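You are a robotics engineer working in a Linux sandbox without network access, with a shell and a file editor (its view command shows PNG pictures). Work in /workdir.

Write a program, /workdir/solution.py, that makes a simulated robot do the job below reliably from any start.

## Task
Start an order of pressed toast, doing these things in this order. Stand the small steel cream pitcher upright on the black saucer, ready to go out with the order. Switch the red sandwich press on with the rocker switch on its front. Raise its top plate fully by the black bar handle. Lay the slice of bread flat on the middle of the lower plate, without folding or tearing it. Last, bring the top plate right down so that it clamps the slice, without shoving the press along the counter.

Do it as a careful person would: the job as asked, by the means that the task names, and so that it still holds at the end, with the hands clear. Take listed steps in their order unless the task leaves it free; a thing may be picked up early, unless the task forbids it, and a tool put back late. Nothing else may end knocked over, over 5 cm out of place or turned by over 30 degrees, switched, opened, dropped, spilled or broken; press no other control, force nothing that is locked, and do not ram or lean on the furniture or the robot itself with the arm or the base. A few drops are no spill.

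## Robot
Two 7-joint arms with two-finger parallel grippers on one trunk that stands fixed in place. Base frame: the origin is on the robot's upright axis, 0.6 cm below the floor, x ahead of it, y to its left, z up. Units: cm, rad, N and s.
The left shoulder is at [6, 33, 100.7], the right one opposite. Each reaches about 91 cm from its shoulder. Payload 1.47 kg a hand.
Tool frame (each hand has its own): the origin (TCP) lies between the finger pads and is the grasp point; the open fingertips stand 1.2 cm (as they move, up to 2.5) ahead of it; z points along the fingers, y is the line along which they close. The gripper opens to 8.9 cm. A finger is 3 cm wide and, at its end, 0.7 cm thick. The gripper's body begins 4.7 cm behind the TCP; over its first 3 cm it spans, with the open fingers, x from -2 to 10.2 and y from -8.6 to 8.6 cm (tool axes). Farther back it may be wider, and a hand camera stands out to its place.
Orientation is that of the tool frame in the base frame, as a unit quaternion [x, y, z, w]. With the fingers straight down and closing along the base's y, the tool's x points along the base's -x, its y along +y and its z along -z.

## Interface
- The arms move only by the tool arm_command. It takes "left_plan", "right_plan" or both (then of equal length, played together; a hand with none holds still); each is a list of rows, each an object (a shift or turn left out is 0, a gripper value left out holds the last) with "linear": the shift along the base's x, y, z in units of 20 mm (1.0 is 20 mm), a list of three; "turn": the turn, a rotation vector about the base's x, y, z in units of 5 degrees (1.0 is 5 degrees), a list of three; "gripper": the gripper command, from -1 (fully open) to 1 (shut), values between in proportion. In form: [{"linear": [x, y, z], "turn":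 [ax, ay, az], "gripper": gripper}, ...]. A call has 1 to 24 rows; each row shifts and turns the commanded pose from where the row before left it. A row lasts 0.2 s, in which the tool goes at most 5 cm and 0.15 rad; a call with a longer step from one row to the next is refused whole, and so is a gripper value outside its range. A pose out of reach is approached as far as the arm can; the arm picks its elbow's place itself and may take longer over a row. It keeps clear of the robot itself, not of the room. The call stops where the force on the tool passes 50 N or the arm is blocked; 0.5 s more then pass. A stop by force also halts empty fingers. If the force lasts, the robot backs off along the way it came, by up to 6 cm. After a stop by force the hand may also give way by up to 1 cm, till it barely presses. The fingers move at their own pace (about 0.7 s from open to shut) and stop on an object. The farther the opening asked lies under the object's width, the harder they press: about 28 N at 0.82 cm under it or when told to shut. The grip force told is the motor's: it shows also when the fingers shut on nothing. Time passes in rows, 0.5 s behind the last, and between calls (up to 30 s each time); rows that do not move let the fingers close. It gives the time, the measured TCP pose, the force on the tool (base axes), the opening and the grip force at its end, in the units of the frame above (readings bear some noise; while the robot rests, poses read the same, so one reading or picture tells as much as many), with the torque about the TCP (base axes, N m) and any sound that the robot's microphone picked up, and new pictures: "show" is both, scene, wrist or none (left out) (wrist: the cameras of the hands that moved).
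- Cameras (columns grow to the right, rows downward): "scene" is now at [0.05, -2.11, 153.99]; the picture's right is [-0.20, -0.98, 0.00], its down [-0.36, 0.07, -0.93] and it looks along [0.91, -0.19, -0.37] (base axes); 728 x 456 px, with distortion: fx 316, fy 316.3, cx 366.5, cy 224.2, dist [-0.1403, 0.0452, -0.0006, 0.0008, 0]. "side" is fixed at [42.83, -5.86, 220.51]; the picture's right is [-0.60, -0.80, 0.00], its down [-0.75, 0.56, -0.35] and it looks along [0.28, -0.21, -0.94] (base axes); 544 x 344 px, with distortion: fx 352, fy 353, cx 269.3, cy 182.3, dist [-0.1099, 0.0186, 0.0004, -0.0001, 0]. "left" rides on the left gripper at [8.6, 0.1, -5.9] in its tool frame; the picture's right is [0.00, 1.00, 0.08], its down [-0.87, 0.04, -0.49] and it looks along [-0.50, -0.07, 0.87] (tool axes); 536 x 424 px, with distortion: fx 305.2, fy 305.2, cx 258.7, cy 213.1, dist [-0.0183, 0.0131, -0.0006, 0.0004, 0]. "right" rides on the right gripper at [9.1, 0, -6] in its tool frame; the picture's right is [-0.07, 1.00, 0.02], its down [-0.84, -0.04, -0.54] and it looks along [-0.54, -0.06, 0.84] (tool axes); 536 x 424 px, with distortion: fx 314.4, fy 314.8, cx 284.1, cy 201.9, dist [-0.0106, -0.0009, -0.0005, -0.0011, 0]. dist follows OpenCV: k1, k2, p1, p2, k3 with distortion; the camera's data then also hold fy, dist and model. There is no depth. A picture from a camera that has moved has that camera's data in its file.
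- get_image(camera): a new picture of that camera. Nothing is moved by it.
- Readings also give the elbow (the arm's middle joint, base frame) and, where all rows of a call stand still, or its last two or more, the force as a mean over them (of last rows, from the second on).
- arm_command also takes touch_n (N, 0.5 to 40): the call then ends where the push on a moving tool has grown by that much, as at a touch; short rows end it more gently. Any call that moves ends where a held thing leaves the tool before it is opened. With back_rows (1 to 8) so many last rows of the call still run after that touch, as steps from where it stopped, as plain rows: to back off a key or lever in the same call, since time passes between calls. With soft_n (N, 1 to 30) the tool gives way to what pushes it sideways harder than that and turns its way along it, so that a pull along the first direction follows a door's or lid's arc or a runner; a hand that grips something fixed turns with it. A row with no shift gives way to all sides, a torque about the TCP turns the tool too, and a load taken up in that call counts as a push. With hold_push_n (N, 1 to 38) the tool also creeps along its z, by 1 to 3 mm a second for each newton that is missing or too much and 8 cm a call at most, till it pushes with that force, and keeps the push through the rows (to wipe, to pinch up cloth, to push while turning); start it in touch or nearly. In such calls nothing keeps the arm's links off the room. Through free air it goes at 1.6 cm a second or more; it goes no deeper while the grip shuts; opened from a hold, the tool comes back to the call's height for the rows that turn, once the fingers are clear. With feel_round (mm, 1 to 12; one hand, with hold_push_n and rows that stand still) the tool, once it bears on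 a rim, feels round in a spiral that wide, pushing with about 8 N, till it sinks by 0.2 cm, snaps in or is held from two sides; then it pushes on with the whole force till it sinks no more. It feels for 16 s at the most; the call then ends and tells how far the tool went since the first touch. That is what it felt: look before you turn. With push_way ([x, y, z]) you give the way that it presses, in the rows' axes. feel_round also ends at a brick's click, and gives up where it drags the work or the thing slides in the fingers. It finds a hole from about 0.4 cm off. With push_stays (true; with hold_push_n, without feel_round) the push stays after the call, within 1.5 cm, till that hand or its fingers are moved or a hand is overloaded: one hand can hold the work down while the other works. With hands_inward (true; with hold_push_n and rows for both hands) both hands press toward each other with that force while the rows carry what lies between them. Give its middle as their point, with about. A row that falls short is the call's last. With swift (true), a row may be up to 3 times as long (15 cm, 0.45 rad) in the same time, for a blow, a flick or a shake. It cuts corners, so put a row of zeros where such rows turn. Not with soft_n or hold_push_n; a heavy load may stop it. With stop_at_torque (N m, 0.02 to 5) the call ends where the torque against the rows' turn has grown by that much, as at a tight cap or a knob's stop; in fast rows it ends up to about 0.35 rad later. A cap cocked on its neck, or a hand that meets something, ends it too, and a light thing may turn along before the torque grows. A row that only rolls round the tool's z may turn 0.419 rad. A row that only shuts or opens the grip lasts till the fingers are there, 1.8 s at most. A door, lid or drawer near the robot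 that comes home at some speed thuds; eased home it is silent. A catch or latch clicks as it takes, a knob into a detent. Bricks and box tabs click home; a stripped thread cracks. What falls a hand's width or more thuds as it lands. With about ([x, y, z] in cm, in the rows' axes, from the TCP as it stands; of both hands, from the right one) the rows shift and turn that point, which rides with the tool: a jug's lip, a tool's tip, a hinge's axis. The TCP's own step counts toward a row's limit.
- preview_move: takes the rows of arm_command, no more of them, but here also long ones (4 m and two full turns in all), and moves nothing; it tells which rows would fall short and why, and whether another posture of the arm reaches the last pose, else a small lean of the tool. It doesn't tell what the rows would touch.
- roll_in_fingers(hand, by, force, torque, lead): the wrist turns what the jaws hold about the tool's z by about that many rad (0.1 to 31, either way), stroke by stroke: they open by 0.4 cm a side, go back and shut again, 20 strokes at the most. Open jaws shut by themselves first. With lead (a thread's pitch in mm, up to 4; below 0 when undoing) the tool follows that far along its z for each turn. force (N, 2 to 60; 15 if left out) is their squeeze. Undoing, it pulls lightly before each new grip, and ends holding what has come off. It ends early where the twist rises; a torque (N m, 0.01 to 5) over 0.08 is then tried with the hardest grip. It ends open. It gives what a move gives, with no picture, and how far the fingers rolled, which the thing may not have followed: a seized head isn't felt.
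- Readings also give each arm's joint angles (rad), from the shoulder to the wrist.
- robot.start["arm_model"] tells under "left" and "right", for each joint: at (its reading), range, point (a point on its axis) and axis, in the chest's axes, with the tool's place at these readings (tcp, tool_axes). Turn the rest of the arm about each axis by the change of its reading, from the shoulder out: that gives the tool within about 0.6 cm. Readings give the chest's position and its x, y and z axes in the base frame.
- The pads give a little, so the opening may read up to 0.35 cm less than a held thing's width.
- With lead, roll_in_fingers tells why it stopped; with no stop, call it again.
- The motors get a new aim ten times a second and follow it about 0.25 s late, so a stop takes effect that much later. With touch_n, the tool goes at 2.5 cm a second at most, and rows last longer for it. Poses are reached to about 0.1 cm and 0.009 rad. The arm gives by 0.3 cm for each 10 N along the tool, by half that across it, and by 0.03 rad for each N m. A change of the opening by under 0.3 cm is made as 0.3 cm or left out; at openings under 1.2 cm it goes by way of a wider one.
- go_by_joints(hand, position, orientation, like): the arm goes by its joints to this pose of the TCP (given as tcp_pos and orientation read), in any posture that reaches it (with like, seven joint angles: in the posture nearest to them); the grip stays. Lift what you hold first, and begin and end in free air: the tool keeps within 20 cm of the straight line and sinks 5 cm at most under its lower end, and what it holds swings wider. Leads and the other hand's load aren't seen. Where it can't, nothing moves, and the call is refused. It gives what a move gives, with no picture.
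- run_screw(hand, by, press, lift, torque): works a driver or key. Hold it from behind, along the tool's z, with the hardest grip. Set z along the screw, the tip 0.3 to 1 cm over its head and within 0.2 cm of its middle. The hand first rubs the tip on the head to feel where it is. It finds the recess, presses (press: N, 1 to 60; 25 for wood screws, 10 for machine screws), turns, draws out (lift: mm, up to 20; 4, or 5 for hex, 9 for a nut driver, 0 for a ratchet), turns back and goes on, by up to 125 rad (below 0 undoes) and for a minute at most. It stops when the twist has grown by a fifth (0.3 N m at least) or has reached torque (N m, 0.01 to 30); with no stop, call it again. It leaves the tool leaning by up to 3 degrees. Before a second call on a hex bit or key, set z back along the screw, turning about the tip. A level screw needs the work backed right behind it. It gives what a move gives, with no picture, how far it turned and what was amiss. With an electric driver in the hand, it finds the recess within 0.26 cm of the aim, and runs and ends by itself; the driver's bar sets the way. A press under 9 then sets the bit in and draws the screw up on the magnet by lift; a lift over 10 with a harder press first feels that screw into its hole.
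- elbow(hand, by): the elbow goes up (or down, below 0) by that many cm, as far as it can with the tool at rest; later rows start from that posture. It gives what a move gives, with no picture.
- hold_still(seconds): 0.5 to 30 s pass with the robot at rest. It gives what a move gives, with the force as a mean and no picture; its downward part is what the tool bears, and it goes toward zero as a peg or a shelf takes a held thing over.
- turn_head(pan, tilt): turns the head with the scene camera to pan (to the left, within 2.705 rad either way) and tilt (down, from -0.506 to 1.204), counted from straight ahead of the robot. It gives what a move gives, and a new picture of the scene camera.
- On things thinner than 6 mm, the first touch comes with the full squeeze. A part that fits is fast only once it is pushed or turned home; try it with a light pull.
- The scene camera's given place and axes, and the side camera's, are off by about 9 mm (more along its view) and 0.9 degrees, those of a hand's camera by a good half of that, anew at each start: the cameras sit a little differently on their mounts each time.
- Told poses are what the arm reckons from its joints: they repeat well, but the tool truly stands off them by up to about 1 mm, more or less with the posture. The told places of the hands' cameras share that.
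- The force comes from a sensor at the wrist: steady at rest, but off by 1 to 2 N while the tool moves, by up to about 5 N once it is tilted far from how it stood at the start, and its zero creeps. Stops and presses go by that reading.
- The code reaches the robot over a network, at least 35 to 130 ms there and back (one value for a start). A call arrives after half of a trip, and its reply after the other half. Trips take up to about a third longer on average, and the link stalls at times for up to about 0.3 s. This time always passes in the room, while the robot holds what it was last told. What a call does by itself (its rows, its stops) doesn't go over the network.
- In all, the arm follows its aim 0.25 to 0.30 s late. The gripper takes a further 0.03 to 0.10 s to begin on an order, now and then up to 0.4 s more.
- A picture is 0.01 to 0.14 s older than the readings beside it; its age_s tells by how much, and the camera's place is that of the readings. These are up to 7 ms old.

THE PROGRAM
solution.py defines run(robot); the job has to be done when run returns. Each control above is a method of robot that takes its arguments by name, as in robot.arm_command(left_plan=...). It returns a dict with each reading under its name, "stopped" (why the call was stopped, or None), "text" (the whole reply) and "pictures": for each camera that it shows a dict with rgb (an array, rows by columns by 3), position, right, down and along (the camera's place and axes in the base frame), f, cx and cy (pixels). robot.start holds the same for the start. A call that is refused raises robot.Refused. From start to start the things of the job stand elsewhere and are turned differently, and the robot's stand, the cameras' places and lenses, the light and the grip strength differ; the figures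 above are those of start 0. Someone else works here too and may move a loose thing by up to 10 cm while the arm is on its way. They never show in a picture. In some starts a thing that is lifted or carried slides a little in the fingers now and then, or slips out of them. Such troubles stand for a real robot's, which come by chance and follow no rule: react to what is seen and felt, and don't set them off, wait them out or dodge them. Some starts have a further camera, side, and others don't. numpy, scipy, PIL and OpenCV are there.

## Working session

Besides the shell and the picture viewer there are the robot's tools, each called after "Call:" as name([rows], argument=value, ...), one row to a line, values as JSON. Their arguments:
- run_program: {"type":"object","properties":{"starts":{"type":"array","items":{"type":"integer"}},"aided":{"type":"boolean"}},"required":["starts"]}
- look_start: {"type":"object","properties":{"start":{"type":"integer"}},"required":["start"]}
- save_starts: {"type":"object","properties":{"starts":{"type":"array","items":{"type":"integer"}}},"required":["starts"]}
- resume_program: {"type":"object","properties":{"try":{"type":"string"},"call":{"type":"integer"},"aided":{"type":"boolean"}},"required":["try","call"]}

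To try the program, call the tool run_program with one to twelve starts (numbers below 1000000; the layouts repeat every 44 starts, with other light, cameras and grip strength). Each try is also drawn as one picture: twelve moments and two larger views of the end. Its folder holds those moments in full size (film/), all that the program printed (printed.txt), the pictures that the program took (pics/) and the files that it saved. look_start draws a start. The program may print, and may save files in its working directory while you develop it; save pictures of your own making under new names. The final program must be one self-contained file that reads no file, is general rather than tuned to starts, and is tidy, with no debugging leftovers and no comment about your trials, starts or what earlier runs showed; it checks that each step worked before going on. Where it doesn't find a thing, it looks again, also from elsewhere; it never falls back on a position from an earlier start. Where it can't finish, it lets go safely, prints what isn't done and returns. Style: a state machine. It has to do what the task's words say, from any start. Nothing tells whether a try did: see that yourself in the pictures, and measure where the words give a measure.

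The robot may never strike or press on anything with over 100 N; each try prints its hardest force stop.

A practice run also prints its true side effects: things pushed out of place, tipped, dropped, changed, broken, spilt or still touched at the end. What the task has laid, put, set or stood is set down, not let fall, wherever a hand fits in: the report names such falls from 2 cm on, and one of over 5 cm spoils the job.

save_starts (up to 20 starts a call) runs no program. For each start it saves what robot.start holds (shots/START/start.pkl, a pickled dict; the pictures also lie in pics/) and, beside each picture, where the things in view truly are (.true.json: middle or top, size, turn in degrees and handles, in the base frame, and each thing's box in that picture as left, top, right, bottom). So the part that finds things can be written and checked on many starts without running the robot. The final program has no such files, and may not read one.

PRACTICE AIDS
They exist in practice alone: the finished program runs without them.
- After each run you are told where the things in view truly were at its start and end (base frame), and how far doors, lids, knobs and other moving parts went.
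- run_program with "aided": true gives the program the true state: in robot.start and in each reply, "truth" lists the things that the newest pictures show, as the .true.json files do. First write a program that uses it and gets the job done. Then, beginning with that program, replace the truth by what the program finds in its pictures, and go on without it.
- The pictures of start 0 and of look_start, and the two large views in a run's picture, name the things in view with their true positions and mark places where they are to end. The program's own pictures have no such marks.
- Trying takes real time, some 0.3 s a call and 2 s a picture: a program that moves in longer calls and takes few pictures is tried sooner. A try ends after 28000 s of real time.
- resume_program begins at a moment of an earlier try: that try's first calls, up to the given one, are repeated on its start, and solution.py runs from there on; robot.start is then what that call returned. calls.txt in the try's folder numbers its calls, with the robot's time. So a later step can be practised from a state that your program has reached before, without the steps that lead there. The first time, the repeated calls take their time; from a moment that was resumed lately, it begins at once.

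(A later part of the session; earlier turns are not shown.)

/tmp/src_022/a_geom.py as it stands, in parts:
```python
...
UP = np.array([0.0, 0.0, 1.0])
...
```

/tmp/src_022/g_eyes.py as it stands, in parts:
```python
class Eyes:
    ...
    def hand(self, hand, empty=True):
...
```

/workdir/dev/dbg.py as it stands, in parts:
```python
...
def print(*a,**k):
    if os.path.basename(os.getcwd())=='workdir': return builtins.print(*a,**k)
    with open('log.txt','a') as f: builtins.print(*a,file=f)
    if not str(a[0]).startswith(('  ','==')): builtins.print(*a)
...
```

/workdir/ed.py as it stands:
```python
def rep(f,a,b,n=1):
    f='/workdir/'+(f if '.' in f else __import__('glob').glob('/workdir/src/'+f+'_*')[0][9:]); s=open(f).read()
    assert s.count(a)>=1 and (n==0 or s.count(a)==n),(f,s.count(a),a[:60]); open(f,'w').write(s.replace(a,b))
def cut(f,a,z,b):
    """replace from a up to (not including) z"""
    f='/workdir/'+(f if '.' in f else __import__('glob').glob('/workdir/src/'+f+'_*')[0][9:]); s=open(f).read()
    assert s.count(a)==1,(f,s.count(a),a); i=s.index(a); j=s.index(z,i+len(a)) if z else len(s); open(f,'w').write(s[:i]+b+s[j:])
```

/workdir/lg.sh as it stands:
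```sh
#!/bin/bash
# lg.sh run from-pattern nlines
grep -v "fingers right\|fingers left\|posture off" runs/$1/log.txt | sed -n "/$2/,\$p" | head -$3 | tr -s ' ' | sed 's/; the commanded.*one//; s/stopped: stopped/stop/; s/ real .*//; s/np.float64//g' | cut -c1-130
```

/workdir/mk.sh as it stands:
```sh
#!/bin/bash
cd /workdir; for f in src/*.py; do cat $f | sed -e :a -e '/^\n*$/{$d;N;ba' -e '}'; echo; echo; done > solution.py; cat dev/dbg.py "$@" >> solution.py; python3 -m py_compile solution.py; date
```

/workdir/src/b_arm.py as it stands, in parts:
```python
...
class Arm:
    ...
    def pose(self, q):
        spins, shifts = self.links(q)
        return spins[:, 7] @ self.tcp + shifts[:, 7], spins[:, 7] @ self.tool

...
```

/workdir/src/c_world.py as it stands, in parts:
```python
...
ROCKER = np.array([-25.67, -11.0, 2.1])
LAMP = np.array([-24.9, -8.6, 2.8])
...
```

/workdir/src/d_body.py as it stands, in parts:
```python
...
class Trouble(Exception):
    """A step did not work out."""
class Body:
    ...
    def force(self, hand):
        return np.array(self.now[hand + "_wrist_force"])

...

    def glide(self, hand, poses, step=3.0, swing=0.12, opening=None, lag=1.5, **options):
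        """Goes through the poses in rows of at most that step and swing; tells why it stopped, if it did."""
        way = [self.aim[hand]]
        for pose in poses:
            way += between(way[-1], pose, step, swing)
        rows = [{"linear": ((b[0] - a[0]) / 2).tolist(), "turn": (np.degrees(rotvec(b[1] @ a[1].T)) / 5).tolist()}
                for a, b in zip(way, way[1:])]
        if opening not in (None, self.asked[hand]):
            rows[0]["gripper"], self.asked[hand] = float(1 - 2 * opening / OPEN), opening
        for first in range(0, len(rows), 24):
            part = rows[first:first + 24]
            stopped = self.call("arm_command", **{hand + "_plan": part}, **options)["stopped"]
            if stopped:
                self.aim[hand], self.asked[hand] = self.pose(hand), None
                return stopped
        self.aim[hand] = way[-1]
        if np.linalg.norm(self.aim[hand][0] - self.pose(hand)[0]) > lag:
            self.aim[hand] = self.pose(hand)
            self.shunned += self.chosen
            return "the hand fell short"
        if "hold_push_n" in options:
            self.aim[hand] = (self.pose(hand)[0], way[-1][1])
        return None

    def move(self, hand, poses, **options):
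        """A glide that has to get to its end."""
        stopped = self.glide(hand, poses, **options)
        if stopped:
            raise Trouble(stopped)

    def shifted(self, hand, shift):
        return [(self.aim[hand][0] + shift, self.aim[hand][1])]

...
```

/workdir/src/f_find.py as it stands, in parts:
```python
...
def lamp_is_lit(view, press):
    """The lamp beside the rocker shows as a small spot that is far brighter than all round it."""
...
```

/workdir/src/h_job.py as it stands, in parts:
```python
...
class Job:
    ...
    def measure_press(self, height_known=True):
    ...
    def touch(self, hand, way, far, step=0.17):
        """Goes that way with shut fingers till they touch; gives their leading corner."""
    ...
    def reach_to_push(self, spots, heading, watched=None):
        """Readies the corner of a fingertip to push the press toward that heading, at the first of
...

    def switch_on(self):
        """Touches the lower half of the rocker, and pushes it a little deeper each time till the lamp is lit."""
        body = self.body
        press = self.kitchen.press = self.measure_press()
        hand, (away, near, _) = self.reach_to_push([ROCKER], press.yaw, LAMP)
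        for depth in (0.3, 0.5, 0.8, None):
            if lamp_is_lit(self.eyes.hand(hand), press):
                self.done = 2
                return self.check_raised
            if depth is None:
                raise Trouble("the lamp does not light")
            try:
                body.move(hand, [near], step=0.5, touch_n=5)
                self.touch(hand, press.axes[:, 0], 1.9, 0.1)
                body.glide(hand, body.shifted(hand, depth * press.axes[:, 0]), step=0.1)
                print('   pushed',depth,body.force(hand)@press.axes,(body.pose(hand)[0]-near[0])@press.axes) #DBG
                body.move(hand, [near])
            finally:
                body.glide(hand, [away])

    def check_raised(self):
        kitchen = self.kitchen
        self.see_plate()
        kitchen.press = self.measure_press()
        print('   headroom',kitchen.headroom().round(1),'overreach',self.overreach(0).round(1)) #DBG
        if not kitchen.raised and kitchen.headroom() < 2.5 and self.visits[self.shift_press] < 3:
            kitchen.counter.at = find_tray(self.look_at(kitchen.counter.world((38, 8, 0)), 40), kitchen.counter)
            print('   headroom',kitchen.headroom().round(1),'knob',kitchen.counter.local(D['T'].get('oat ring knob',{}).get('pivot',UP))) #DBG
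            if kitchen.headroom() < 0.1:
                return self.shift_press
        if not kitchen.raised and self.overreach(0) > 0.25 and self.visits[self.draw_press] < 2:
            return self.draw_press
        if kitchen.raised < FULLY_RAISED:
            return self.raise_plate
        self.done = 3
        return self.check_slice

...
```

```bash
cd /workdir && cat ed.py && python3 - <<'E'
from ed import *
cut('h','    def switch_on(self):','    def check_raised(self):','''    def switch_on(self):
        """Pushes the rocker's lower half, and again a little lower or higher for as long as the lamp stays dark."""
        press = self.kitchen.press = self.measure_press()
        hand, (away, near, _) = self.reach_to_push([ROCKER], press.yaw, LAMP)
        for higher in (0, -0.2, 0.25, None):
            if lamp_is_lit(self.eyes.hand(hand), press):
                self.done = 2
                return self.check_raised
            if higher is None:
                raise Trouble("the lamp does not light")
            try:
                self.push_rocker(hand, near[0] + higher * UP, near[1])
            finally:
                self.body.glide(hand, [away])

    def push_rocker(self, hand, position, axes):
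        """Pushes in and down, the way the rocker turns, till it clicks. Pushed straight in, a stiff one would shove the press."""
        body, inward = self.body, self.kitchen.press.axes[:, 0]
        body.move(hand, [(position, axes)], step=0.5, touch_n=5)
        self.touch(hand, inward, 1.9, 0.1)
        for _ in range(4):
            if not body.heard("click"):
                body.glide(hand, body.shifted(hand, 0.2 * (inward - UP)), step=0.15)
                print('   pushed',round(.2*_+.2,1),body.force(hand)@self.kitchen.press.axes,(body.pose(hand)[0]-position)@self.kitchen.press.axes) #DBG
        body.move(hand, [(np.r_[position[:2], body.pose(hand)[0][2]], axes)])

''')
rep('d','''    def glide(self''','''    def heard(self, sound):
        return sound in self.now["text"]

    def glide(self''')
E
grep -n -A3 "def check_raised" src/h_job.py | head -12; ./lg.sh 042_start244 move_pitcher 22 | cut -c1-150 | head -50
```

```text
def rep(f,a,b,n=1):
    f='/workdir/'+(f if '.' in f else __import__('glob').glob('/workdir/src/'+f+'_*')[0][9:]); s=open(f).read()
    assert s.count(a)>=1 and (n==0 or s.count(a)==n),(f,s.count(a),a[:60]); open(f,'w').write(s.replace(a,b))
def cut(f,a,z,b):
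    """replace from a up to (not including) z"""
    f='/workdir/'+(f if '.' in f else __import__('glob').glob('/workdir/src/'+f+'_*')[0][9:]); s=open(f).read()
    assert s.count(a)==1,(f,s.count(a),a); i=s.index(a); j=s.index(z,i+len(a)) if z else len(s); open(f,'w').write(s[:i]+b+s[j:])
412:    def check_raised(self):
413-        kitchen = self.kitchen
414-        self.see_plate()
415-        kitchen.press = self.measure_press()
== move_pitcher call 20 t 45.3
 chose right 3.7 [(78, 65, 8.2)] [-0.94 0.47 0.88 1.43 -0.06 1.07 -0.76]
 found pitcher <[ 71.2 -42.57 92.21] 48.0> 0.70 err [0.01 0. 0.01] -1.0
 stop in row 6 (right hand): the held thing left the tool [array([0.2, 0.3, 0.3])]
 lost w 5.21 g 0.1 F [0.2 0.3 0.3] (array([ -8.31, -19.74, 9.03]), array([ 5.98, 51.01, 0.69]))
move_pitcher: stopped in row 6 (right hand): the held thing left the tool
== check_pitcher call 30 t 62.2
 chose right 0.19 [(0, 70)] [-1.65 -0.49 1.72 1.48 -0.11 1.12 0.99]
 found saucer <[ 79.12 -18.34 92.21] -0.0> 0.65 err [0.12 0.06 0.01] -0.0
 found pitcher <[ 71.08 -42.9 92.21] 54.0> 0.62 err [-0.11 -0.04 0.01] 0.0
 dial <[100.42 -38.96 92.14] 103.9> 1.0547417
== move_pitcher call 33 t 66.0
 chose right 3.91 [(78, 65, 8.2)] [-0.94 0.48 0.88 1.43 -0.06 1.08 -0.77]
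 found pitcher <[ 71.24 -42.87 92.21] 54.0> 0.69 err [ 0.05 -0.01 0.01] 0.0
 found saucer <[ 78.92 -18.44 92.21] -0.0> 0.63 err [-0.08 -0.04 0.01] -0.0
 stop in row 20 (right hand): TOUCH [array([-0.2, 0.2, -1.6])]
 sunk -0.11
== check_pitcher call 45 t 93.7
 chose right 0.28 [(15, 70)] [-1.78 -0.63 1.9 1.52 0.09 0.84 0.81]
 found saucer <[ 79.16 -18.4 92.21] -0.0> 0.56 err [0.16 0. 0.01] -0.0
 found pitcher <[ 79.25 -18.26 93.11] 54.0> 0.60 err [0.14 0.11 0.01] -1.0
 dial <[100.42 -38.96 92.14] 104.9> 1.1250329
```

```bash
cd /workdir && ./mk.sh; ls runs | sed 's/.*start//' | sort -n | uniq | awk '{printf "%s(%d) ", $1, $1%44}'; ls FIX 2>/dev/null
```

```text
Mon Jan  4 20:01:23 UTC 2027
0(0) 1(1) 2(2) 3(3) 4(4) 5(5) 6(6) 7(7) 8(8) 9(9) 10(10) 11(11) 12(12) 13(13) 14(14) 15(15) 16(16) 17(17) 18(18) 19(19) 20(20) 21(21) 22(22) 23(23) 24(24) 25(25) 26(26) 27(27) 28(28) 29(29) 30(30) 31(31) 32(32) 33(33) 44(0) 46(2) 47(3) 48(4) 50(6) 51(7) 54(10) 57(13) 60(16) 62(18) 66(22) 67(23) 94(6) 104(16) 110(22) 112(24) 244(24) 330(22) 418(22) 
```

Call:
run_program(starts=[112,119,105,138,139,142,143,159,160,164,178,189], aided=true)

```text
start 112: the program ran to its end; ended at 268 s after 144 calls; force stops 0; side effects: none; picture: runs/046_start112/film.png
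truly, at the start (base frame, cm): cream pitcher middle [72.2, -41.4, 96.7], turned 49.0 degrees; saucer middle [79.0, -18.4, 93.3], turned 49.0 degrees; sandwich press switch middle [33.8, -57.4, 95.0], turned to -7.0 degrees (shut -7.0, open 7.0); sandwich press plate middle [49.1, -53.4, 101.5], turned to -0.0 degrees (shut 0.0, open 100.0); slice of bread middle [55.8, -27.9, 92.9]; sandwich press middle [51.1, -54.5, 95.6], turned -119.0 degrees; bowl middle [23.1, -64.8, 94.6], turned 132.0 degrees
truly, at the end (base frame, cm): cream pitcher middle [80.1, -17.1, 97.6], turned 53.0 degrees; saucer middle [79.0, -18.4, 93.3], turned 49.0 degrees; sandwich press switch middle [33.8, -57.4, 95.0], turned to 7.0 degrees (shut -7.0, open 7.0); sandwich press plate middle [49.2, -53.4, 102.0], turned to 1.8 degrees (shut 0.0, open 100.0); slice of bread middle [49.1, -53.1, 98.7]
truly, parts that move: sandwich press switch turns from -7 (shut) to 7 (open) degrees: -7 at the start, -7 to 7 on the way, 7 at the end; sandwich press plate turns from 0 (shut) to 100 (open) degrees: -0 at the start, -0 to 100 on the way, 1.8 at the end; soup drawer slides from 0 (shut) to 340 (open) mm: 0 at the start, 0 to 0 on the way, 0 at the end; soup kettle heat dial turns from 210 (shut) to 0 (open) degrees: 210 at the start, 210 to 210 on the way, 210 at the end; waffle drawer slides from 0 (shut) to 340 (open) mm: 40.2 at the start, 40.2 to 40.2 on the way, 40.2 at the end; oat ring knob turns from 0 (shut) to 300 (open) degrees: 0 at the start, 0 to 0 on the way, 0 at the end; corn flake knob turns from 0 (shut) to 300 (open) degrees: 0 at the start, 0 to 0 on the way, 0 at the end; cereal drawer slides from 0 (shut) to 340 (open) mm: 0 at the start, 0 to 0 on the way, 0 at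 the end
Done: the pitcher is on the saucer, and the press is on and shut on the slice.

start 119: the program ran to its end; ended at 205 s after 136 calls; force stops 0; side effects: press lid is still touched; picture: runs/046_start119/film.png
truly, at the start (base frame, cm): cream pitcher middle [71.0, 14.4, 95.5], turned 99.0 degrees; saucer middle [51.3, 32.0, 92.0], turned 99.0 degrees; sandwich press switch middle [49.7, -22.7, 93.7], turned to -7.0 degrees (shut -7.0, open 7.0); sandwich press plate middle [60.2, -10.9, 100.3], turned to -0.0 degrees (shut 0.0, open 100.0); slice of bread middle [50.0, 13.4, 91.6]; sugar pourer middle [32.5, -56.6, 141.1], turned -158.0 degrees; sugar pourer middle [23.6, -55.8, 141.1], turned -177.0 degrees; grape bin lid middle [26.5, -64.0, 117.5], turned to -0.0 degrees (shut 0.0, open 85.0); sugar pourer middle [15.1, -55.4, 141.1], turned 141.0 degrees; sugar pourer lid middle [32.5, -56.6, 147.1], turned to -0.0 degrees (shut 0.0, open 100.0); bowl middle [47.3, -39.6, 93.3], turned 127.0 degrees; sugar pourer lid middle [23.6, -55.7, 147.1], turned to -0.0 degrees (shut 0.0, open 100.0); sugar pourer middle [6.0, -54.7, 141.1], turned 171.0 degrees; oat ring knob middle [71.3, -37.3, 117.5], turned to 0.0 degrees (shut 0.0, open 300.0); orange bin lid middle [4.1, -62.5, 117.5], turned to -0.0 degrees (shut 0.0, open 85.0); sugar pourer lid middle [6.0, -54.6, 147.1], turned to -0.0 degrees (shut 0.0, open 100.0)
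truly, at the end (base frame, cm): cream pitcher middle [51.0, 33.9, 96.4], turned 100.0 degrees; saucer middle [51.3, 32.0, 92.0], turned 99.0 degrees; sandwich press switch middle [49.5, -22.4, 93.7], turned to 7.0 degrees (shut -7.0, open 7.0); sandwich press plate middle [60.2, -10.8, 100.3], turned to -0.0 degrees (shut 0.0, open 100.0); slice of bread middle [50.0, 13.4, 91.6]; soup drawer middle [56.8, 18.8, 75.7], slid to 4.2 (shut 0.0, open 34.0); soup kettle heat dial middle [66.0, 33.1, 96.2], turned to 210.0 degrees (shut 210.0, open 0.0); batter cup middle [65.3, 51.5, 96.5], turned -173.0 degrees; sandwich press middle [62.5, -10.7, 94.3], turned -87.0 degrees
truly, parts that move: sandwich press switch turns from -7 (shut) to 7 (open) degrees: -7 at the start, -7 to 7 on the way, 7 at the end; sandwich press plate turns from 0 (shut) to 100 (open) degrees: -0 at the start, -0 to -0 on the way, -0 at the end; grape bin lid turns from 0 (shut) to 85 (open) degrees: -0 at the start, -0 to -0 on the way, -0 at the end; sugar pourer lid turns from 0 (shut) to 100 (open) degrees: -0 at the start, -0 to -0 on the way, -0 at the end; sugar pourer lid turns from 0 (shut) to 100 (open) degrees: -0 at the start, -0 to -0 on the way, -0 at the end; oat ring knob turns from 0 (shut) to 300 (open) degrees: 0 at the start, 0 to 0 on the way, 0 at the end; orange bin lid turns from 0 (shut) to 85 (open) degrees: -0 at the start, -0 to -0 on the way, -0 at the end; sugar pourer lid turns from 0 (shut) to 100 (open) degrees: -0 at the start, -0 to -0 on the way, -0 at the end
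switch_on: stopped in row 14 (right hand): the force on the tool changed by as much as was asked; the commanded pose now lies on the row's line, as far along as the tool got
switch_on: the lamp does not light
switch_on: the lamp does not light
switch_on: stopped (right hand): the arm was blocked (forearm on something outside); the commanded pose is now the measured one

start 105: the program ran to its end; ended at 263 s after 138 calls; force stops 0; side effects: none; picture: runs/046_start105/film.png
truly, at the start (base frame, cm): cream pitcher middle [72.8, 19.9, 96.8], turned 92.0 degrees; saucer middle [61.0, 42.4, 93.4], turned -163.0 degrees; sandwich press switch middle [50.2, -16.1, 95.1], turned to -7.0 degrees (shut -7.0, open 7.0); sandwich press plate middle [61.0, -4.5, 101.6], turned to -0.0 degrees (shut 0.0, open 100.0); slice of bread middle [59.9, 21.2, 92.9]; sugar pourer middle [25.2, -54.6, 142.8], turned -180.0 degrees; sugar pourer middle [34.0, -55.9, 142.8], turned -161.0 degrees; sugar pourer middle [16.7, -53.7, 142.8], turned 138.0 degrees; sugar pourer lid middle [34.0, -55.8, 149.2], turned to -0.0 degrees (shut 0.0, open 100.0); bowl middle [54.6, -30.8, 94.7], turned 160.0 degrees; sugar pourer middle [7.7, -52.6, 142.8], turned 168.0 degrees; orange bin lid middle [5.4, -60.3, 118.8], turned to -0.0 degrees (shut 0.0, open 85.0); oat ring knob middle [73.7, -38.5, 118.8], turned to 0.0 degrees (shut 0.0, open 300.0); sugar pourer middle [-0.7, -51.5, 142.8], turned 169.0 degrees; orange marmalade portion middle [4.9, -64.3, 112.2], turned 175.0 degrees
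truly, at the end (base frame, cm): cream pitcher middle [60.9, 44.0, 97.7], turned 99.0 degrees; saucer middle [61.0, 42.4, 93.4], turned -163.0 degrees; sandwich press switch middle [50.2, -16.1, 95.0], turned to 7.0 degrees (shut -7.0, open 7.0); sandwich press plate middle [61.1, -4.5, 102.0], turned to 1.8 degrees (shut 0.0, open 100.0); slice of bread middle [61.5, -3.8, 98.7]; second sandwich press plate top [61.6, -4.5, 98.1], turned -87.0 degrees; oat ring knob middle [73.7, -38.5, 118.8], turned to 0.0 degrees (shut 0.0, open 300.0); corn flake knob middle [71.3, -58.4, 118.8], turned to 0.0 degrees (shut 0.0, open 300.0); sugar pourer middle [34.0, -55.9, 142.8], turned -161.0 degrees; sugar pourer lid middle [34.0, -55.8, 149.2], turned to -0.0 degrees (shut 0.0, open 100.0); oat ring hopper lid middle [85.2, -39.9, 154.1], turned 83.0 degrees; bowl middle [54.6, -30.8, 94.7], turned 160.0 degrees; sugar pourer middle [25.2, -54.6, 142.8], turned -180.0 degrees; corn flake hopper lid middle [82.8, -59.8, 154.1], turned 83.0 degrees
truly, parts that move: sandwich press switch turns from -7 (shut) to 7 (open) degrees: -7 at the start, -7 to 7 on the way, 7 at the end; sandwich press plate turns from 0 (shut) to 100 (open) degrees: -0 at the start, -0 to 100 on the way, 1.8 at the end; sugar pourer lid turns from 0 (shut) to 100 (open) degrees: -0 at the start, -0 to -0 on the way, -0 at the end; orange bin lid turns from 0 (shut) to 85 (open) degrees: -0 at the start, -0 to -0 on the way, -0 at the end; oat ring knob turns from 0 (shut) to 300 (open) degrees: 0 at the start, 0 to 0 on the way, 0 at the end; corn flake knob turns from 0 (shut) to 300 (open) degrees: 0 at the start, 0 to 0 on the way, 0 at the end; soup drawer slides from 0 (shut) to 340 (open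) mm: 0 at the start, 0 to 0 on the way, 0 at the end; soup kettle heat dial turns from 210 (shut) to 0 (open) degrees: 210 at the start, 210 to 210 on the way, 210 at the end
Done: the pitcher is on the saucer, and the press is on and shut on the slice.

start 138: the program ran to its end; ended at 108 s after 56 calls; force stops 0; side effects: none; picture: runs/046_start138/film.png
truly, at the start (base frame, cm): cream pitcher middle [57.0, 18.0, 95.2], turned 91.0 degrees; saucer middle [45.0, 35.7, 91.8], turned -95.0 degrees; sandwich press switch middle [42.3, -20.5, 93.7], turned to -7.0 degrees (shut -7.0, open 7.0); sandwich press plate middle [52.5, -8.4, 100.1], turned to -0.0 degrees (shut 0.0, open 100.0); slice of bread middle [39.3, 16.9, 91.4]; sugar pourer middle [29.1, -55.3, 140.9], turned -150.0 degrees; sugar pourer middle [20.2, -55.8, 140.9], turned -169.0 degrees; grape bin lid middle [24.2, -63.5, 117.2], turned to -0.0 degrees (shut 0.0, open 85.0); oat ring knob middle [64.8, -30.7, 117.2], turned to 0.0 degrees (shut 0.0, open 300.0); soup kettle lid middle [75.8, 29.2, 123.2], turned -54.0 degrees; sugar pourer lid middle [29.1, -55.2, 147.0], turned to -0.0 degrees (shut 0.0, open 100.0); bowl middle [49.4, -38.1, 93.1], turned -138.0 degrees; soup kettle heat dial middle [61.7, 18.9, 95.9], turned to 210.0 degrees (shut 210.0, open 0.0); sugar pourer middle [11.7, -56.5, 140.9], turned 149.0 degrees; berry bin lid middle [13.0, -64.3, 117.2], turned to -0.0 degrees (shut 0.0, open 85.0); corn flake knob middle [66.2, -50.7, 117.2], turned to 0.0 degrees (shut 0.0, open 300.0)
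truly, at the end (base frame, cm): cream pitcher middle [57.0, 18.0, 95.2], turned 91.0 degrees; saucer middle [45.0, 35.7, 91.8], turned -95.0 degrees; sandwich press plate middle [52.5, -8.4, 100.1], turned to -0.0 degrees (shut 0.0, open 100.0); slice of bread middle [39.3, 16.9, 91.4]; soup kettle heat dial middle [61.7, 18.9, 95.9], turned to 210.0 degrees (shut 210.0, open 0.0); sandwich press middle [54.8, -8.3, 94.2], turned -84.0 degrees; soup kettle middle [75.8, 29.2, 105.7], turned -54.0 degrees; soup drawer middle [46.8, 23.1, 75.4], slid to 0.0 (shut 0.0, open 34.0); soup kettle lid middle [75.8, 29.2, 123.2], turned -54.0 degrees
truly, parts that move: sandwich press switch turns from -7 (shut) to 7 (open) degrees: -7 at the start, -7 to -7 on the way, -7 at the end; sandwich press plate turns from 0 (shut) to 100 (open) degrees: -0 at the start, -0 to -0 on the way, -0 at the end; grape bin lid turns from 0 (shut) to 85 (open) degrees: -0 at the start, -0 to -0 on the way, -0 at the end; oat ring knob turns from 0 (shut) to 300 (open) degrees: 0 at the start, 0 to 0 on the way, 0 at the end; sugar pourer lid turns from 0 (shut) to 100 (open) degrees: -0 at the start, -0 to -0 on the way, -0 at the end; soup kettle heat dial turns from 210 (shut) to 0 (open) degrees: 210 at the start, 210 to 210 on the way, 210 at the end; berry bin lid turns from 0 (shut) to 85 (open) degrees: -0 at the start, -0 to -0 on the way, -0 at the end; corn flake knob turns from 0 (shut) to 300 (open) degrees: 0 at the start, 0 to 0 on the way, 0 at the end
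move_pitcher: the fingers met something on the way to the pitcher
move_pitcher: the fingers met something on the way to the pitcher
move_pitcher: the fingers met something on the way to the pitcher
move_pitcher: the fingers met something on the way to the pitcher

start 139: the program ran to its end; ended at 284 s after 147 calls; force stops 0; side effects: none; picture: runs/046_start139/film.png
truly, at the start (base frame, cm): cream pitcher middle [73.3, 15.1, 96.7], turned 74.0 degrees; saucer middle [56.0, 35.9, 93.3], turned -176.0 degrees; sandwich press switch middle [52.4, -24.0, 95.0], turned to -7.0 degrees (shut -7.0, open 7.0); sandwich press plate middle [61.5, -11.1, 101.5], turned to -0.0 degrees (shut 0.0, open 100.0); slice of bread middle [52.8, 16.7, 92.9]; sugar pourer middle [32.9, -55.8, 142.9], turned -159.0 degrees; sugar pourer middle [24.0, -54.8, 142.9], turned -178.0 degrees; sugar pourer middle [15.5, -54.1, 142.9], turned 140.0 degrees; berry bin lid middle [15.5, -62.2, 120.3], turned to 11.6 degrees (shut 0.0, open 85.0); sugar pourer lid middle [32.9, -55.7, 149.6], turned to -0.0 degrees (shut 0.0, open 100.0); sugar pourer lid middle [24.0, -54.7, 149.6], turned to -0.0 degrees (shut 0.0, open 100.0); bowl middle [52.9, -42.4, 94.6], turned 104.0 degrees; sugar pourer middle [32.2, -64.9, 142.9], turned 163.0 degrees; sugar pourer lid middle [15.6, -54.1, 149.6], turned to -0.0 degrees (shut 0.0, open 100.0); sugar pourer middle [6.4, -53.3, 142.9], turned 169.0 degrees; oat ring knob middle [72.0, -37.2, 118.8], turned to 0.0 degrees (shut 0.0, open 300.0)
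truly, at the end (base frame, cm): cream pitcher middle [56.3, 37.4, 97.6], turned 69.0 degrees; saucer middle [56.0, 35.9, 93.3], turned -176.0 degrees; sandwich press plate middle [61.6, -11.1, 102.0], turned to 1.7 degrees (shut 0.0, open 100.0); slice of bread middle [61.2, -11.1, 98.7]; oat ring knob middle [72.0, -37.2, 118.8], turned to 0.0 degrees (shut 0.0, open 300.0); corn flake knob middle [70.2, -57.1, 118.8], turned to 0.0 degrees (shut 0.0, open 300.0); sugar pourer middle [32.9, -55.8, 142.9], turned -159.0 degrees; oat ring hopper lid middle [83.6, -38.2, 154.0], turned 85.0 degrees; sugar pourer lid middle [32.9, -55.7, 149.6], turned to -0.0 degrees (shut 0.0, open 100.0); bowl middle [52.9, -42.4, 94.6], turned 104.0 degrees; sugar pourer middle [32.2, -64.9, 142.9], turned 163.0 degrees; sugar pourer middle [24.0, -54.8, 142.9], turned -178.0 degrees; corn flake hopper lid middle [81.8, -58.2, 154.0], turned 85.0 degrees; rice puffs box middle [91.8, 25.3, 157.7], turned -95.0 degrees; rice puffs box middle [90.8, 14.8, 157.7], turned -95.0 degrees; sugar pourer lid middle [24.0, -54.7, 149.6], turned to -0.0 degrees (shut 0.0, open 100.0)
truly, parts that move: sandwich press switch turns from -7 (shut) to 7 (open) degrees: -7 at the start, -7 to 7 on the way, 7 at the end; sandwich press plate turns from 0 (shut) to 100 (open) degrees: -0 at the start, -0 to 100 on the way, 1.7 at the end; berry bin lid turns from 0 (shut) to 85 (open) degrees: 11.6 at the start, 11.6 to 11.6 on the way, 11.6 at the end; sugar pourer lid turns from 0 (shut) to 100 (open) degrees: -0 at the start, -0 to -0 on the way, -0 at the end; sugar pourer lid turns from 0 (shut) to 100 (open) degrees: -0 at the start, -0 to -0 on the way, -0 at the end; sugar pourer lid turns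 from 0 (shut) to 100 (open) degrees: -0 at the start, -0 to -0 on the way, -0 at the end; oat ring knob turns from 0 (shut) to 300 (open) degrees: 0 at the start, 0 to 0 on the way, 0 at the end; corn flake knob turns from 0 (shut) to 300 (open) degrees: 0 at the start, 0 to 0 on the way, 0 at the end
Done: the pitcher is on the saucer, and the press is on and shut on the slice.

start 142: the program ran to its end; ended at 272 s after 150 calls; force stops 0; side effects: none; picture: runs/046_start142/film.png
truly, at the start (base frame, cm): cream pitcher middle [74.1, 6.9, 95.6], turned 106.0 degrees; saucer middle [55.2, 28.1, 92.2], turned 0.0 degrees; sandwich press switch middle [59.9, -32.4, 93.9], turned to -7.0 degrees (shut -7.0, open 7.0); sandwich press plate middle [66.6, -18.0, 100.4], turned to -0.0 degrees (shut 0.0, open 100.0); slice of bread middle [58.7, 8.5, 91.7]; sugar pourer middle [34.8, -67.4, 141.1], turned -169.0 degrees; sugar pourer middle [26.3, -68.1, 141.1], turned 149.0 degrees; sugar pourer middle [43.8, -67.0, 141.1], turned -150.0 degrees; batter cup middle [62.3, 42.8, 96.6], turned -77.0 degrees; sugar pourer lid middle [34.8, -67.3, 147.0], turned to -0.0 degrees (shut 0.0, open 100.0); sugar pourer middle [17.2, -68.7, 141.1], turned 178.0 degrees; grape bin lid middle [38.8, -75.2, 117.6], turned to -0.0 degrees (shut 0.0, open 85.0); sugar pourer lid middle [26.4, -68.1, 147.0], turned to -0.0 degrees (shut 0.0, open 100.0); sugar pourer lid middle [43.7, -66.9, 147.0], turned to -0.0 degrees (shut 0.0, open 100.0); berry bin lid middle [27.6, -75.9, 117.6], turned to -0.0 degrees (shut 0.0, open 85.0)
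truly, at the end (base frame, cm): cream pitcher middle [54.8, 29.9, 96.5], turned 107.0 degrees; saucer middle [55.2, 28.1, 92.2], turned 0.0 degrees; sandwich press plate middle [66.7, -18.0, 100.8], turned to 1.8 degrees (shut 0.0, open 100.0); slice of bread middle [66.9, -17.8, 97.5]; bran flakes box middle [88.4, 32.8, 155.8], turned -86.0 degrees; rice puffs box middle [89.1, 22.3, 155.8], turned -86.0 degrees; bran flakes box middle [87.7, 43.2, 155.8], turned -86.0 degrees; rice puffs box middle [89.8, 11.8, 155.8], turned -86.0 degrees
truly, parts that move: sandwich press switch turns from -7 (shut) to 7 (open) degrees: -7 at the start, -7 to 7 on the way, 7 at the end; sandwich press plate turns from 0 (shut) to 100 (open) degrees: -0 at the start, -0 to 100 on the way, 1.8 at the end; sugar pourer lid turns from 0 (shut) to 100 (open) degrees: -0 at the start, -0 to -0 on the way, -0 at the end; grape bin lid turns from 0 (shut) to 85 (open) degrees: -0 at the start, -0 to -0 on the way, -0 at the end; sugar pourer lid turns from 0 (shut) to 100 (open) degrees: -0 at the start, -0 to -0 on the way, -0 at the end; sugar pourer lid turns from 0 (shut) to 100 (open) degrees: -0 at the start, -0 to -0 on the way, -0 at the end; berry bin lid turns from 0 (shut) to 85 (open) degrees: -0 at the start, -0 to -0 on the way, -0 at the end; oat ring knob turns from 0 (shut) to 300 (open) degrees: 0 at the start, 0 to 0 on the way, 0 at the end
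Done: the pitcher is on the saucer, and the press is on and shut on the slice.

start 143: the program ran to its end; ended at 281 s after 147 calls; force stops 0; side effects: none; picture: runs/046_start143/film.png
truly, at the start (base frame, cm): cream pitcher middle [69.0, 14.6, 96.4], turned 80.0 degrees; saucer middle [57.6, 34.1, 93.0], turned 158.0 degrees; sandwich press switch middle [47.7, -22.0, 94.7], turned to -7.0 degrees (shut -7.0, open 7.0); sandwich press plate middle [60.3, -12.5, 101.2], turned to -0.0 degrees (shut 0.0, open 100.0); slice of bread middle [51.1, 14.2, 92.6]; bowl middle [58.0, -38.9, 94.3], turned -166.0 degrees; batter cup middle [54.2, 51.4, 97.5], turned -102.0 degrees; sugar pourer middle [31.0, -67.9, 142.1], turned -157.0 degrees; oat ring knob middle [69.4, -48.0, 118.4], turned to 0.0 degrees (shut 0.0, open 300.0); sugar pourer middle [22.1, -67.2, 142.1], turned -176.0 degrees; sugar pourer middle [13.6, -66.9, 142.1], turned 142.0 degrees; sugar pourer lid middle [31.0, -67.8, 148.1], turned to -0.0 degrees (shut 0.0, open 100.0); grape bin lid middle [25.1, -75.4, 118.5], turned to -0.0 degrees (shut 0.0, open 85.0); sugar pourer lid middle [22.1, -67.2, 148.1], turned to -0.0 degrees (shut 0.0, open 100.0)
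truly, at the end (base frame, cm): cream pitcher middle [57.7, 35.6, 97.3], turned 78.0 degrees; saucer middle [57.6, 34.1, 93.0], turned 158.0 degrees; sandwich press switch middle [47.7, -22.0, 94.7], turned to 7.0 degrees (shut -7.0, open 7.0); sandwich press plate middle [60.4, -12.5, 101.7], turned to 1.7 degrees (shut 0.0, open 100.0); slice of bread middle [60.2, -12.6, 98.4]; bran flakes box middle [87.4, 25.7, 157.3], turned -93.0 degrees; bran flakes box middle [88.0, 36.2, 157.3], turned -93.0 degrees; rice puffs box middle [86.9, 15.2, 157.3], turned -93.0 degrees; rice puffs box middle [86.3, 4.7, 157.3], turned -93.0 degrees
truly, parts that move: sandwich press switch turns from -7 (shut) to 7 (open) degrees: -7 at the start, -7 to 7 on the way, 7 at the end; sandwich press plate turns from 0 (shut) to 100 (open) degrees: -0 at the start, -0 to 100 on the way, 1.7 at the end; oat ring knob turns from 0 (shut) to 300 (open) degrees: 0 at the start, 0 to 0 on the way, 0 at the end; sugar pourer lid turns from 0 (shut) to 100 (open) degrees: -0 at the start, -0 to -0 on the way, -0 at the end; grape bin lid turns from 0 (shut) to 85 (open) degrees: -0 at the start, -0 to -0 on the way, -0 at the end; sugar pourer lid turns from 0 (shut) to 100 (open) degrees: -0 at the start, -0 to -0 on the way, -0 at the end; sugar pourer lid turns from 0 (shut) to 100 (open) degrees: -0 at the start, -0 to -0 on the way, -0 at the end; soup kettle heat dial turns from 210 (shut) to 0 (open) degrees: 210 at the start, 210 to 210 on the way, 210 at the end
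Done: the pitcher is on the saucer, and the press is on and shut on the slice.

start 159: the program ran to its end; ended at 316 s after 186 calls; force stops 0; side effects: none; picture: runs/046_start159/film.png
truly, at the start (base frame, cm): cream pitcher middle [80.1, 5.5, 95.5], turned 97.0 degrees; saucer middle [70.2, 25.6, 92.1], turned 150.0 degrees; sandwich press switch middle [56.6, -26.0, 94.0], turned to -7.0 degrees (shut -7.0, open 7.0); sandwich press plate middle [69.8, -17.4, 100.4], turned to -0.0 degrees (shut 0.0, open 100.0); slice of bread middle [59.8, 8.1, 91.7]; sugar pourer middle [31.4, -62.2, 141.0], turned -177.0 degrees; sugar pourer middle [22.9, -61.7, 141.0], turned 141.0 degrees; sugar pourer middle [40.3, -63.0, 141.0], turned -158.0 degrees; sugar pourer lid middle [31.4, -62.1, 146.9], turned to -0.0 degrees (shut 0.0, open 100.0); grape bin lid middle [34.3, -70.4, 117.6], turned to -0.0 degrees (shut 0.0, open 85.0); sugar pourer middle [13.8, -61.0, 141.0], turned 170.0 degrees; berry bin lid middle [23.1, -69.6, 117.6], turned to -0.0 degrees (shut 0.0, open 85.0); sugar pourer lid middle [22.9, -61.6, 146.9], turned to -0.0 degrees (shut 0.0, open 100.0); sugar pourer lid middle [40.3, -62.9, 146.9], turned to -0.0 degrees (shut 0.0, open 100.0); bowl middle [55.4, -44.9, 93.4], turned 160.0 degrees; sugar pourer lid middle [13.8, -61.0, 146.9], turned to -0.0 degrees (shut 0.0, open 100.0)
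truly, at the end (base frame, cm): cream pitcher middle [70.0, 27.1, 96.4], turned 106.0 degrees; saucer middle [70.2, 25.6, 92.1], turned 150.0 degrees; sandwich press switch middle [57.6, -25.2, 93.8], turned to 7.0 degrees (shut -7.0, open 7.0); sandwich press plate middle [70.4, -15.7, 100.8], turned to 1.8 degrees (shut 0.0, open 100.0); slice of bread middle [70.3, -15.7, 97.5]; oat ring knob middle [79.1, -43.8, 117.6], turned to 0.0 degrees (shut 0.0, open 300.0); sugar pourer middle [40.3, -63.0, 141.0], turned -158.0 degrees; sugar pourer lid middle [40.3, -62.9, 146.9], turned to -0.0 degrees (shut 0.0, open 100.0); corn flake knob middle [77.7, -63.7, 117.6], turned to 0.0 degrees (shut 0.0, open 300.0); sugar pourer middle [31.4, -62.2, 141.0], turned -177.0 degrees; bowl middle [55.4, -44.9, 93.4], turned 160.0 degrees; sugar pourer lid middle [31.4, -62.1, 146.9], turned to -0.0 degrees (shut 0.0, open 100.0); oat ring hopper lid middle [90.7, -44.6, 152.8], turned 86.0 degrees; sugar pourer middle [39.7, -72.1, 141.0], turned 164.0 degrees; grape bin lid middle [34.3, -70.4, 117.6], turned to -0.0 degrees (shut 0.0, open 85.0); sugar pourer middle [22.9, -61.7, 141.0], turned 141.0 degrees
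truly, parts that move: sandwich press switch turns from -7 (shut) to 7 (open) degrees: -7 at the start, -7 to 7 on the way, 7 at the end; sandwich press plate turns from 0 (shut) to 100 (open) degrees: -0 at the start, -0 to 100 on the way, 1.8 at the end; sugar pourer lid turns from 0 (shut) to 100 (open) degrees: -0 at the start, -0 to -0 on the way, -0 at the end; grape bin lid turns from 0 (shut) to 85 (open) degrees: -0 at the start, -0 to -0 on the way, -0 at the end; berry bin lid turns from 0 (shut) to 85 (open) degrees: -0 at the start, -0 to -0 on the way, -0 at the end; sugar pourer lid turns from 0 (shut) to 100 (open) degrees: -0 at the start, -0 to -0 on the way, -0 at the end; sugar pourer lid turns from 0 (shut) to 100 (open) degrees: -0 at the start, -0 to -0 on the way, -0 at the end; sugar pourer lid turns from 0 (shut) to 100 (open) degrees: -0 at the start, -0 to -0 on the way, -0 at the end
Done: the pitcher is on the saucer, and the press is on and shut on the slice.

start 160: the program ran to its end; ended at 313 s after 156 calls; force stops 0; side effects: none; picture: runs/046_start160/film.png
truly, at the start (base frame, cm): cream pitcher middle [63.6, 26.3, 94.9], turned 106.0 degrees; saucer middle [50.1, 52.0, 91.5], turned -20.0 degrees; sandwich press switch middle [48.4, -13.2, 93.2], turned to -7.0 degrees (shut -7.0, open 7.0); sandwich press plate middle [56.1, 0.7, 99.7], turned to -0.0 degrees (shut 0.0, open 100.0); slice of bread middle [48.0, 24.0, 91.1]; sugar pourer middle [29.8, -54.7, 140.7], turned -170.0 degrees; sugar pourer middle [38.7, -54.5, 140.7], turned -151.0 degrees; sugar pourer middle [21.2, -55.2, 140.7], turned 147.0 degrees; berry bin lid middle [22.4, -63.1, 117.0], turned to -0.0 degrees (shut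 0.0, open 85.0); sugar pourer lid middle [29.8, -54.6, 147.0], turned to -0.0 degrees (shut 0.0, open 100.0); sugar pourer lid middle [38.7, -54.4, 147.0], turned to -0.0 degrees (shut 0.0, open 100.0); sugar pourer lid middle [21.3, -55.2, 147.0], turned to -0.0 degrees (shut 0.0, open 100.0); sugar pourer middle [12.1, -55.7, 140.7], turned 177.0 degrees; sugar pourer middle [39.2, -63.6, 140.7], turned 171.0 degrees; orange bin lid middle [11.2, -63.6, 117.0], turned to -0.0 degrees (shut 0.0, open 85.0); bowl middle [55.6, -27.3, 92.8], turned 179.0 degrees
truly, at the end (base frame, cm): cream pitcher middle [50.1, 53.5, 95.8], turned 107.0 degrees; saucer middle [50.1, 52.0, 91.5], turned -20.0 degrees; sandwich press plate middle [56.1, 0.7, 100.1], turned to 1.6 degrees (shut 0.0, open 100.0); slice of bread middle [55.9, 0.4, 96.9]; oat ring knob middle [74.9, -30.8, 116.9], turned to 0.0 degrees (shut 0.0, open 300.0); bowl middle [55.6, -27.3, 92.8], turned 179.0 degrees; sugar pourer middle [38.7, -54.5, 140.7], turned -151.0 degrees; sandwich press middle [58.3, 1.3, 93.8], turned -73.0 degrees; corn flake knob middle [75.9, -50.8, 116.9], turned to 0.0 degrees (shut 0.0, open 300.0); sugar pourer lid middle [38.7, -54.4, 147.0], turned to -0.0 degrees (shut 0.0, open 100.0); sugar pourer middle [29.8, -54.7, 140.7], turned -170.0 degrees
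truly, parts that move: sandwich press switch turns from -7 (shut) to 7 (open) degrees: -7 at the start, -7 to 7 on the way, 7 at the end; sandwich press plate turns from 0 (shut) to 100 (open) degrees: -0 at the start, -0 to 100 on the way, 1.6 at the end; berry bin lid turns from 0 (shut) to 85 (open) degrees: -0 at the start, -0 to -0 on the way, -0 at the end; sugar pourer lid turns from 0 (shut) to 100 (open) degrees: -0 at the start, -0 to -0 on the way, -0 at the end; sugar pourer lid turns from 0 (shut) to 100 (open) degrees: -0 at the start, -0 to -0 on the way, -0 at the end; sugar pourer lid turns from 0 (shut) to 100 (open) degrees: -0 at the start, -0 to -0 on the way, -0 at the end; orange bin lid turns from 0 (shut) to 85 (open) degrees: -0 at the start, -0 to -0 on the way, -0 at the end; oat ring knob turns from 0 (shut) to 300 (open) degrees: 0 at the start, 0 to 0 on the way, 0 at the end
check_raised: the arm has no clear way back
Done: the pitcher is on the saucer, and the press is on and shut on the slice.

start 164: the program ran to its end; ended at 309 s after 163 calls; force stops 0; side effects: none; picture: runs/046_start164/film.png
truly, at the start (base frame, cm): cream pitcher middle [76.4, 8.3, 95.1], turned 100.0 degrees; saucer middle [65.2, 32.0, 91.7], turned -99.0 degrees; sandwich press switch middle [61.3, -30.3, 93.4], turned to -7.0 degrees (shut -7.0, open 7.0); sandwich press plate middle [68.9, -16.4, 99.9], turned to -0.0 degrees (shut 0.0, open 100.0); slice of bread middle [62.9, 13.6, 91.2]; sugar pourer middle [29.4, -70.5, 140.6], turned 144.0 degrees; sugar pourer middle [37.9, -70.5, 140.6], turned -174.0 degrees; bowl middle [60.2, -47.5, 93.0], turned 164.0 degrees; sugar pourer middle [46.8, -70.8, 140.6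], turned -155.0 degrees; sugar pourer lid middle [37.9, -70.4, 146.6], turned to -0.0 degrees (shut 0.0, open 100.0)
truly, at the end (base frame, cm): cream pitcher middle [65.1, 33.8, 96.0], turned 95.0 degrees; saucer middle [65.2, 32.0, 91.7], turned -99.0 degrees; sandwich press plate middle [69.0, -16.4, 100.3], turned to 1.6 degrees (shut 0.0, open 100.0); slice of bread middle [68.7, -16.9, 97.0]
truly, parts that move: sandwich press switch turns from -7 (shut) to 7 (open) degrees: -7 at the start, -7 to 7 on the way, 7 at the end; sandwich press plate turns from 0 (shut) to 100 (open) degrees: -0 at the start, -0 to 100 on the way, 1.6 at the end; sugar pourer lid turns from 0 (shut) to 100 (open) degrees: -0 at the start, -0 to -0 on the way, -0 at the end; soup kettle heat dial turns from 210 (shut) to 0 (open) degrees: 210 at the start, 210 to 210 on the way, 210 at the end; soup drawer slides from 0 (shut) to 340 (open) mm: 0 at the start, 0 to 0 on the way, 0 at the end; waffle drawer slides from 0 (shut) to 340 (open) mm: 0 at the start, 0 to 0 on the way, 0 at the end; oat ring knob turns from 0 (shut) to 300 (open) degrees: 0 at the start, 0 to 0 on the way, 0 at the end; cereal drawer slides from 0 (shut) to 340 (open) mm: 0 at the start, 0 to 0 on the way, 0 at the end
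move_pitcher: stopped in row 7 (left hand): the held thing left the tool; the commanded pose is now the measured one
Done: the pitcher is on the saucer, and the press is on and shut on the slice.

start 178: the program ran to its end; ended at 256 s after 143 calls; force stops 0; side effects: none; picture: runs/046_start178/film.png
truly, at the start (base frame, cm): cream pitcher middle [79.6, 12.6, 96.0], turned 88.0 degrees; saucer middle [60.3, 28.4, 92.6], turned -153.0 degrees; sandwich press switch middle [55.6, -18.6, 94.3], turned to -7.0 degrees (shut -7.0, open 7.0); sandwich press plate middle [70.3, -12.6, 100.8], turned to -0.0 degrees (shut 0.0, open 100.0); slice of bread middle [67.3, 12.7, 92.1]; bowl middle [55.4, -42.3, 93.9], turned -151.0 degrees; sugar pourer middle [29.0, -71.0, 142.0], turned -178.0 degrees; sugar pourer middle [37.9, -72.0, 142.0], turned -159.0 degrees; sugar pourer middle [20.5, -70.4, 142.0], turned 140.0 degrees
truly, at the end (base frame, cm): cream pitcher middle [60.4, 30.2, 96.9], turned 90.0 degrees; saucer middle [60.3, 28.4, 92.6], turned -153.0 degrees; sandwich press switch middle [55.6, -18.6, 94.2], turned to 7.0 degrees (shut -7.0, open 7.0); sandwich press plate middle [70.3, -12.6, 101.2], turned to 1.8 degrees (shut 0.0, open 100.0); slice of bread middle [70.6, -12.7, 97.9]
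truly, parts that move: sandwich press switch turns from -7 (shut) to 7 (open) degrees: -7 at the start, -7 to 7 on the way, 7 at the end; sandwich press plate turns from 0 (shut) to 100 (open) degrees: -0 at the start, -0 to 100 on the way, 1.8 at the end; soup drawer slides from 0 (shut) to 340 (open) mm: 0 at the start, 0 to 0 on the way, 0 at the end; soup kettle heat dial turns from 210 (shut) to 0 (open) degrees: 210 at the start, 210 to 210 on the way, 210 at the end; waffle drawer slides from 0 (shut) to 340 (open) mm: 55.6 at the start, 55.6 to 55.6 on the way, 55.6 at the end; oat ring knob turns from 0 (shut) to 300 (open) degrees: 0 at the start, 0 to 0 on the way, 0 at the end; cereal drawer slides from 0 (shut) to 340 (open) mm: 0 at the start, 0 to 0 on the way, 0 at the end
Done: the pitcher is on the saucer, and the press is on and shut on the slice.

start 189: the program ran to its end; ended at 288 s after 170 calls; force stops 0; side effects: none; picture: runs/046_start189/film.png
truly, at the start (base frame, cm): cream pitcher middle [79.7, 12.3, 95.3], turned 87.0 degrees; saucer middle [62.4, 34.1, 91.9], turned -132.0 degrees; sandwich press switch middle [55.3, -19.8, 93.6], turned to -7.0 degrees (shut -7.0, open 7.0); sandwich press plate middle [68.9, -11.7, 100.1], turned to -0.0 degrees (shut 0.0, open 100.0); slice of bread middle [57.4, 13.1, 91.4]; sugar pourer middle [32.9, -60.0, 141.5], turned -176.0 degrees; sugar pourer middle [24.4, -59.6, 141.5], turned 142.0 degrees; sugar pourer middle [41.8, -60.6, 141.5], turned -157.0 degrees; grape bin lid middle [35.9, -68.1, 117.3], turned to -0.0 degrees (shut 0.0, open 85.0); berry bin lid middle [24.7, -67.5, 117.3], turned to -0.0 degrees (shut 0.0, open 85.0); sugar pourer middle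 [15.3, -59.2, 141.5], turned 171.0 degrees; sugar pourer lid middle [32.9, -59.9, 148.3], turned to -0.0 degrees (shut 0.0, open 100.0); sugar pourer lid middle [24.4, -59.6, 148.3], turned to -0.0 degrees (shut 0.0, open 100.0); sugar pourer lid middle [41.8, -60.6, 148.3], turned to -0.0 degrees (shut 0.0, open 100.0); sugar pourer middle [6.9, -58.6, 141.5], turned 173.0 degrees; sugar pourer lid middle [15.3, -59.1, 148.3], turned to -0.0 degrees (shut 0.0, open 100.0)
truly, at the end (base frame, cm): cream pitcher middle [70.6, 34.1, 96.2], turned 86.0 degrees; saucer middle [70.4, 32.6, 91.9], turned -132.0 degrees; sandwich press switch middle [55.8, -19.7, 93.5], turned to 7.0 degrees (shut -7.0, open 7.0); sandwich press plate middle [69.3, -11.2, 100.5], turned to 1.7 degrees (shut 0.0, open 100.0); slice of bread middle [68.9, -11.3, 97.3]; second sandwich press plate top [69.8, -11.3, 96.6], turned -101.0 degrees; oat ring knob middle [80.2, -40.6, 117.3], turned to 0.0 degrees (shut 0.0, open 300.0); sugar pourer middle [41.8, -60.6, 141.5], turned -157.0 degrees; sugar pourer lid middle [41.8, -60.6, 148.3], turned to -0.0 degrees (shut 0.0, open 100.0); sugar pourer middle [32.9, -60.0, 141.5], turned -176.0 degrees; corn flake knob middle [79.2, -60.6, 117.3], turned to 0.0 degrees (shut 0.0, open 300.0); sugar pourer lid middle [32.9, -59.9, 148.3], turned to -0.0 degrees (shut 0.0, open 100.0); bowl middle [59.0, -44.0, 93.2], turned 104.0 degrees; grape bin lid middle [35.9, -68.1, 117.3], turned to -0.0 degrees (shut 0.0, open 85.0); oat ring hopper lid middle [91.8, -41.3, 152.6], turned 87.0 degrees; sugar pourer middle [24.4, -59.6, 141.5], turned 142.0 degrees
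truly, parts that move: sandwich press switch turns from -7 (shut) to 7 (open) degrees: -7 at the start, -7 to 7 on the way, 7 at the end; sandwich press plate turns from 0 (shut) to 100 (open) degrees: -0 at the start, -0 to 100 on the way, 1.7 at the end; grape bin lid turns from 0 (shut) to 85 (open) degrees: -0 at the start, -0 to -0 on the way, -0 at the end; berry bin lid turns from 0 (shut) to 85 (open) degrees: -0 at the start, -0 to -0 on the way, -0 at the end; sugar pourer lid turns from 0 (shut) to 100 (open) degrees: -0 at the start, -0 to -0 on the way, -0 at the end; sugar pourer lid turns from 0 (shut) to 100 (open) degrees: -0 at the start, -0 to -0 on the way, -0 at the end; sugar pourer lid turns from 0 (shut) to 100 (open) degrees: -0 at the start, -0 to -0 on the way, -0 at the end; sugar pourer lid turns from 0 (shut) to 100 (open) degrees: -0 at the start, -0 to -0 on the way, -0 at the end
Done: the pitcher is on the saucer, and the press is on and shut on the slice.
```

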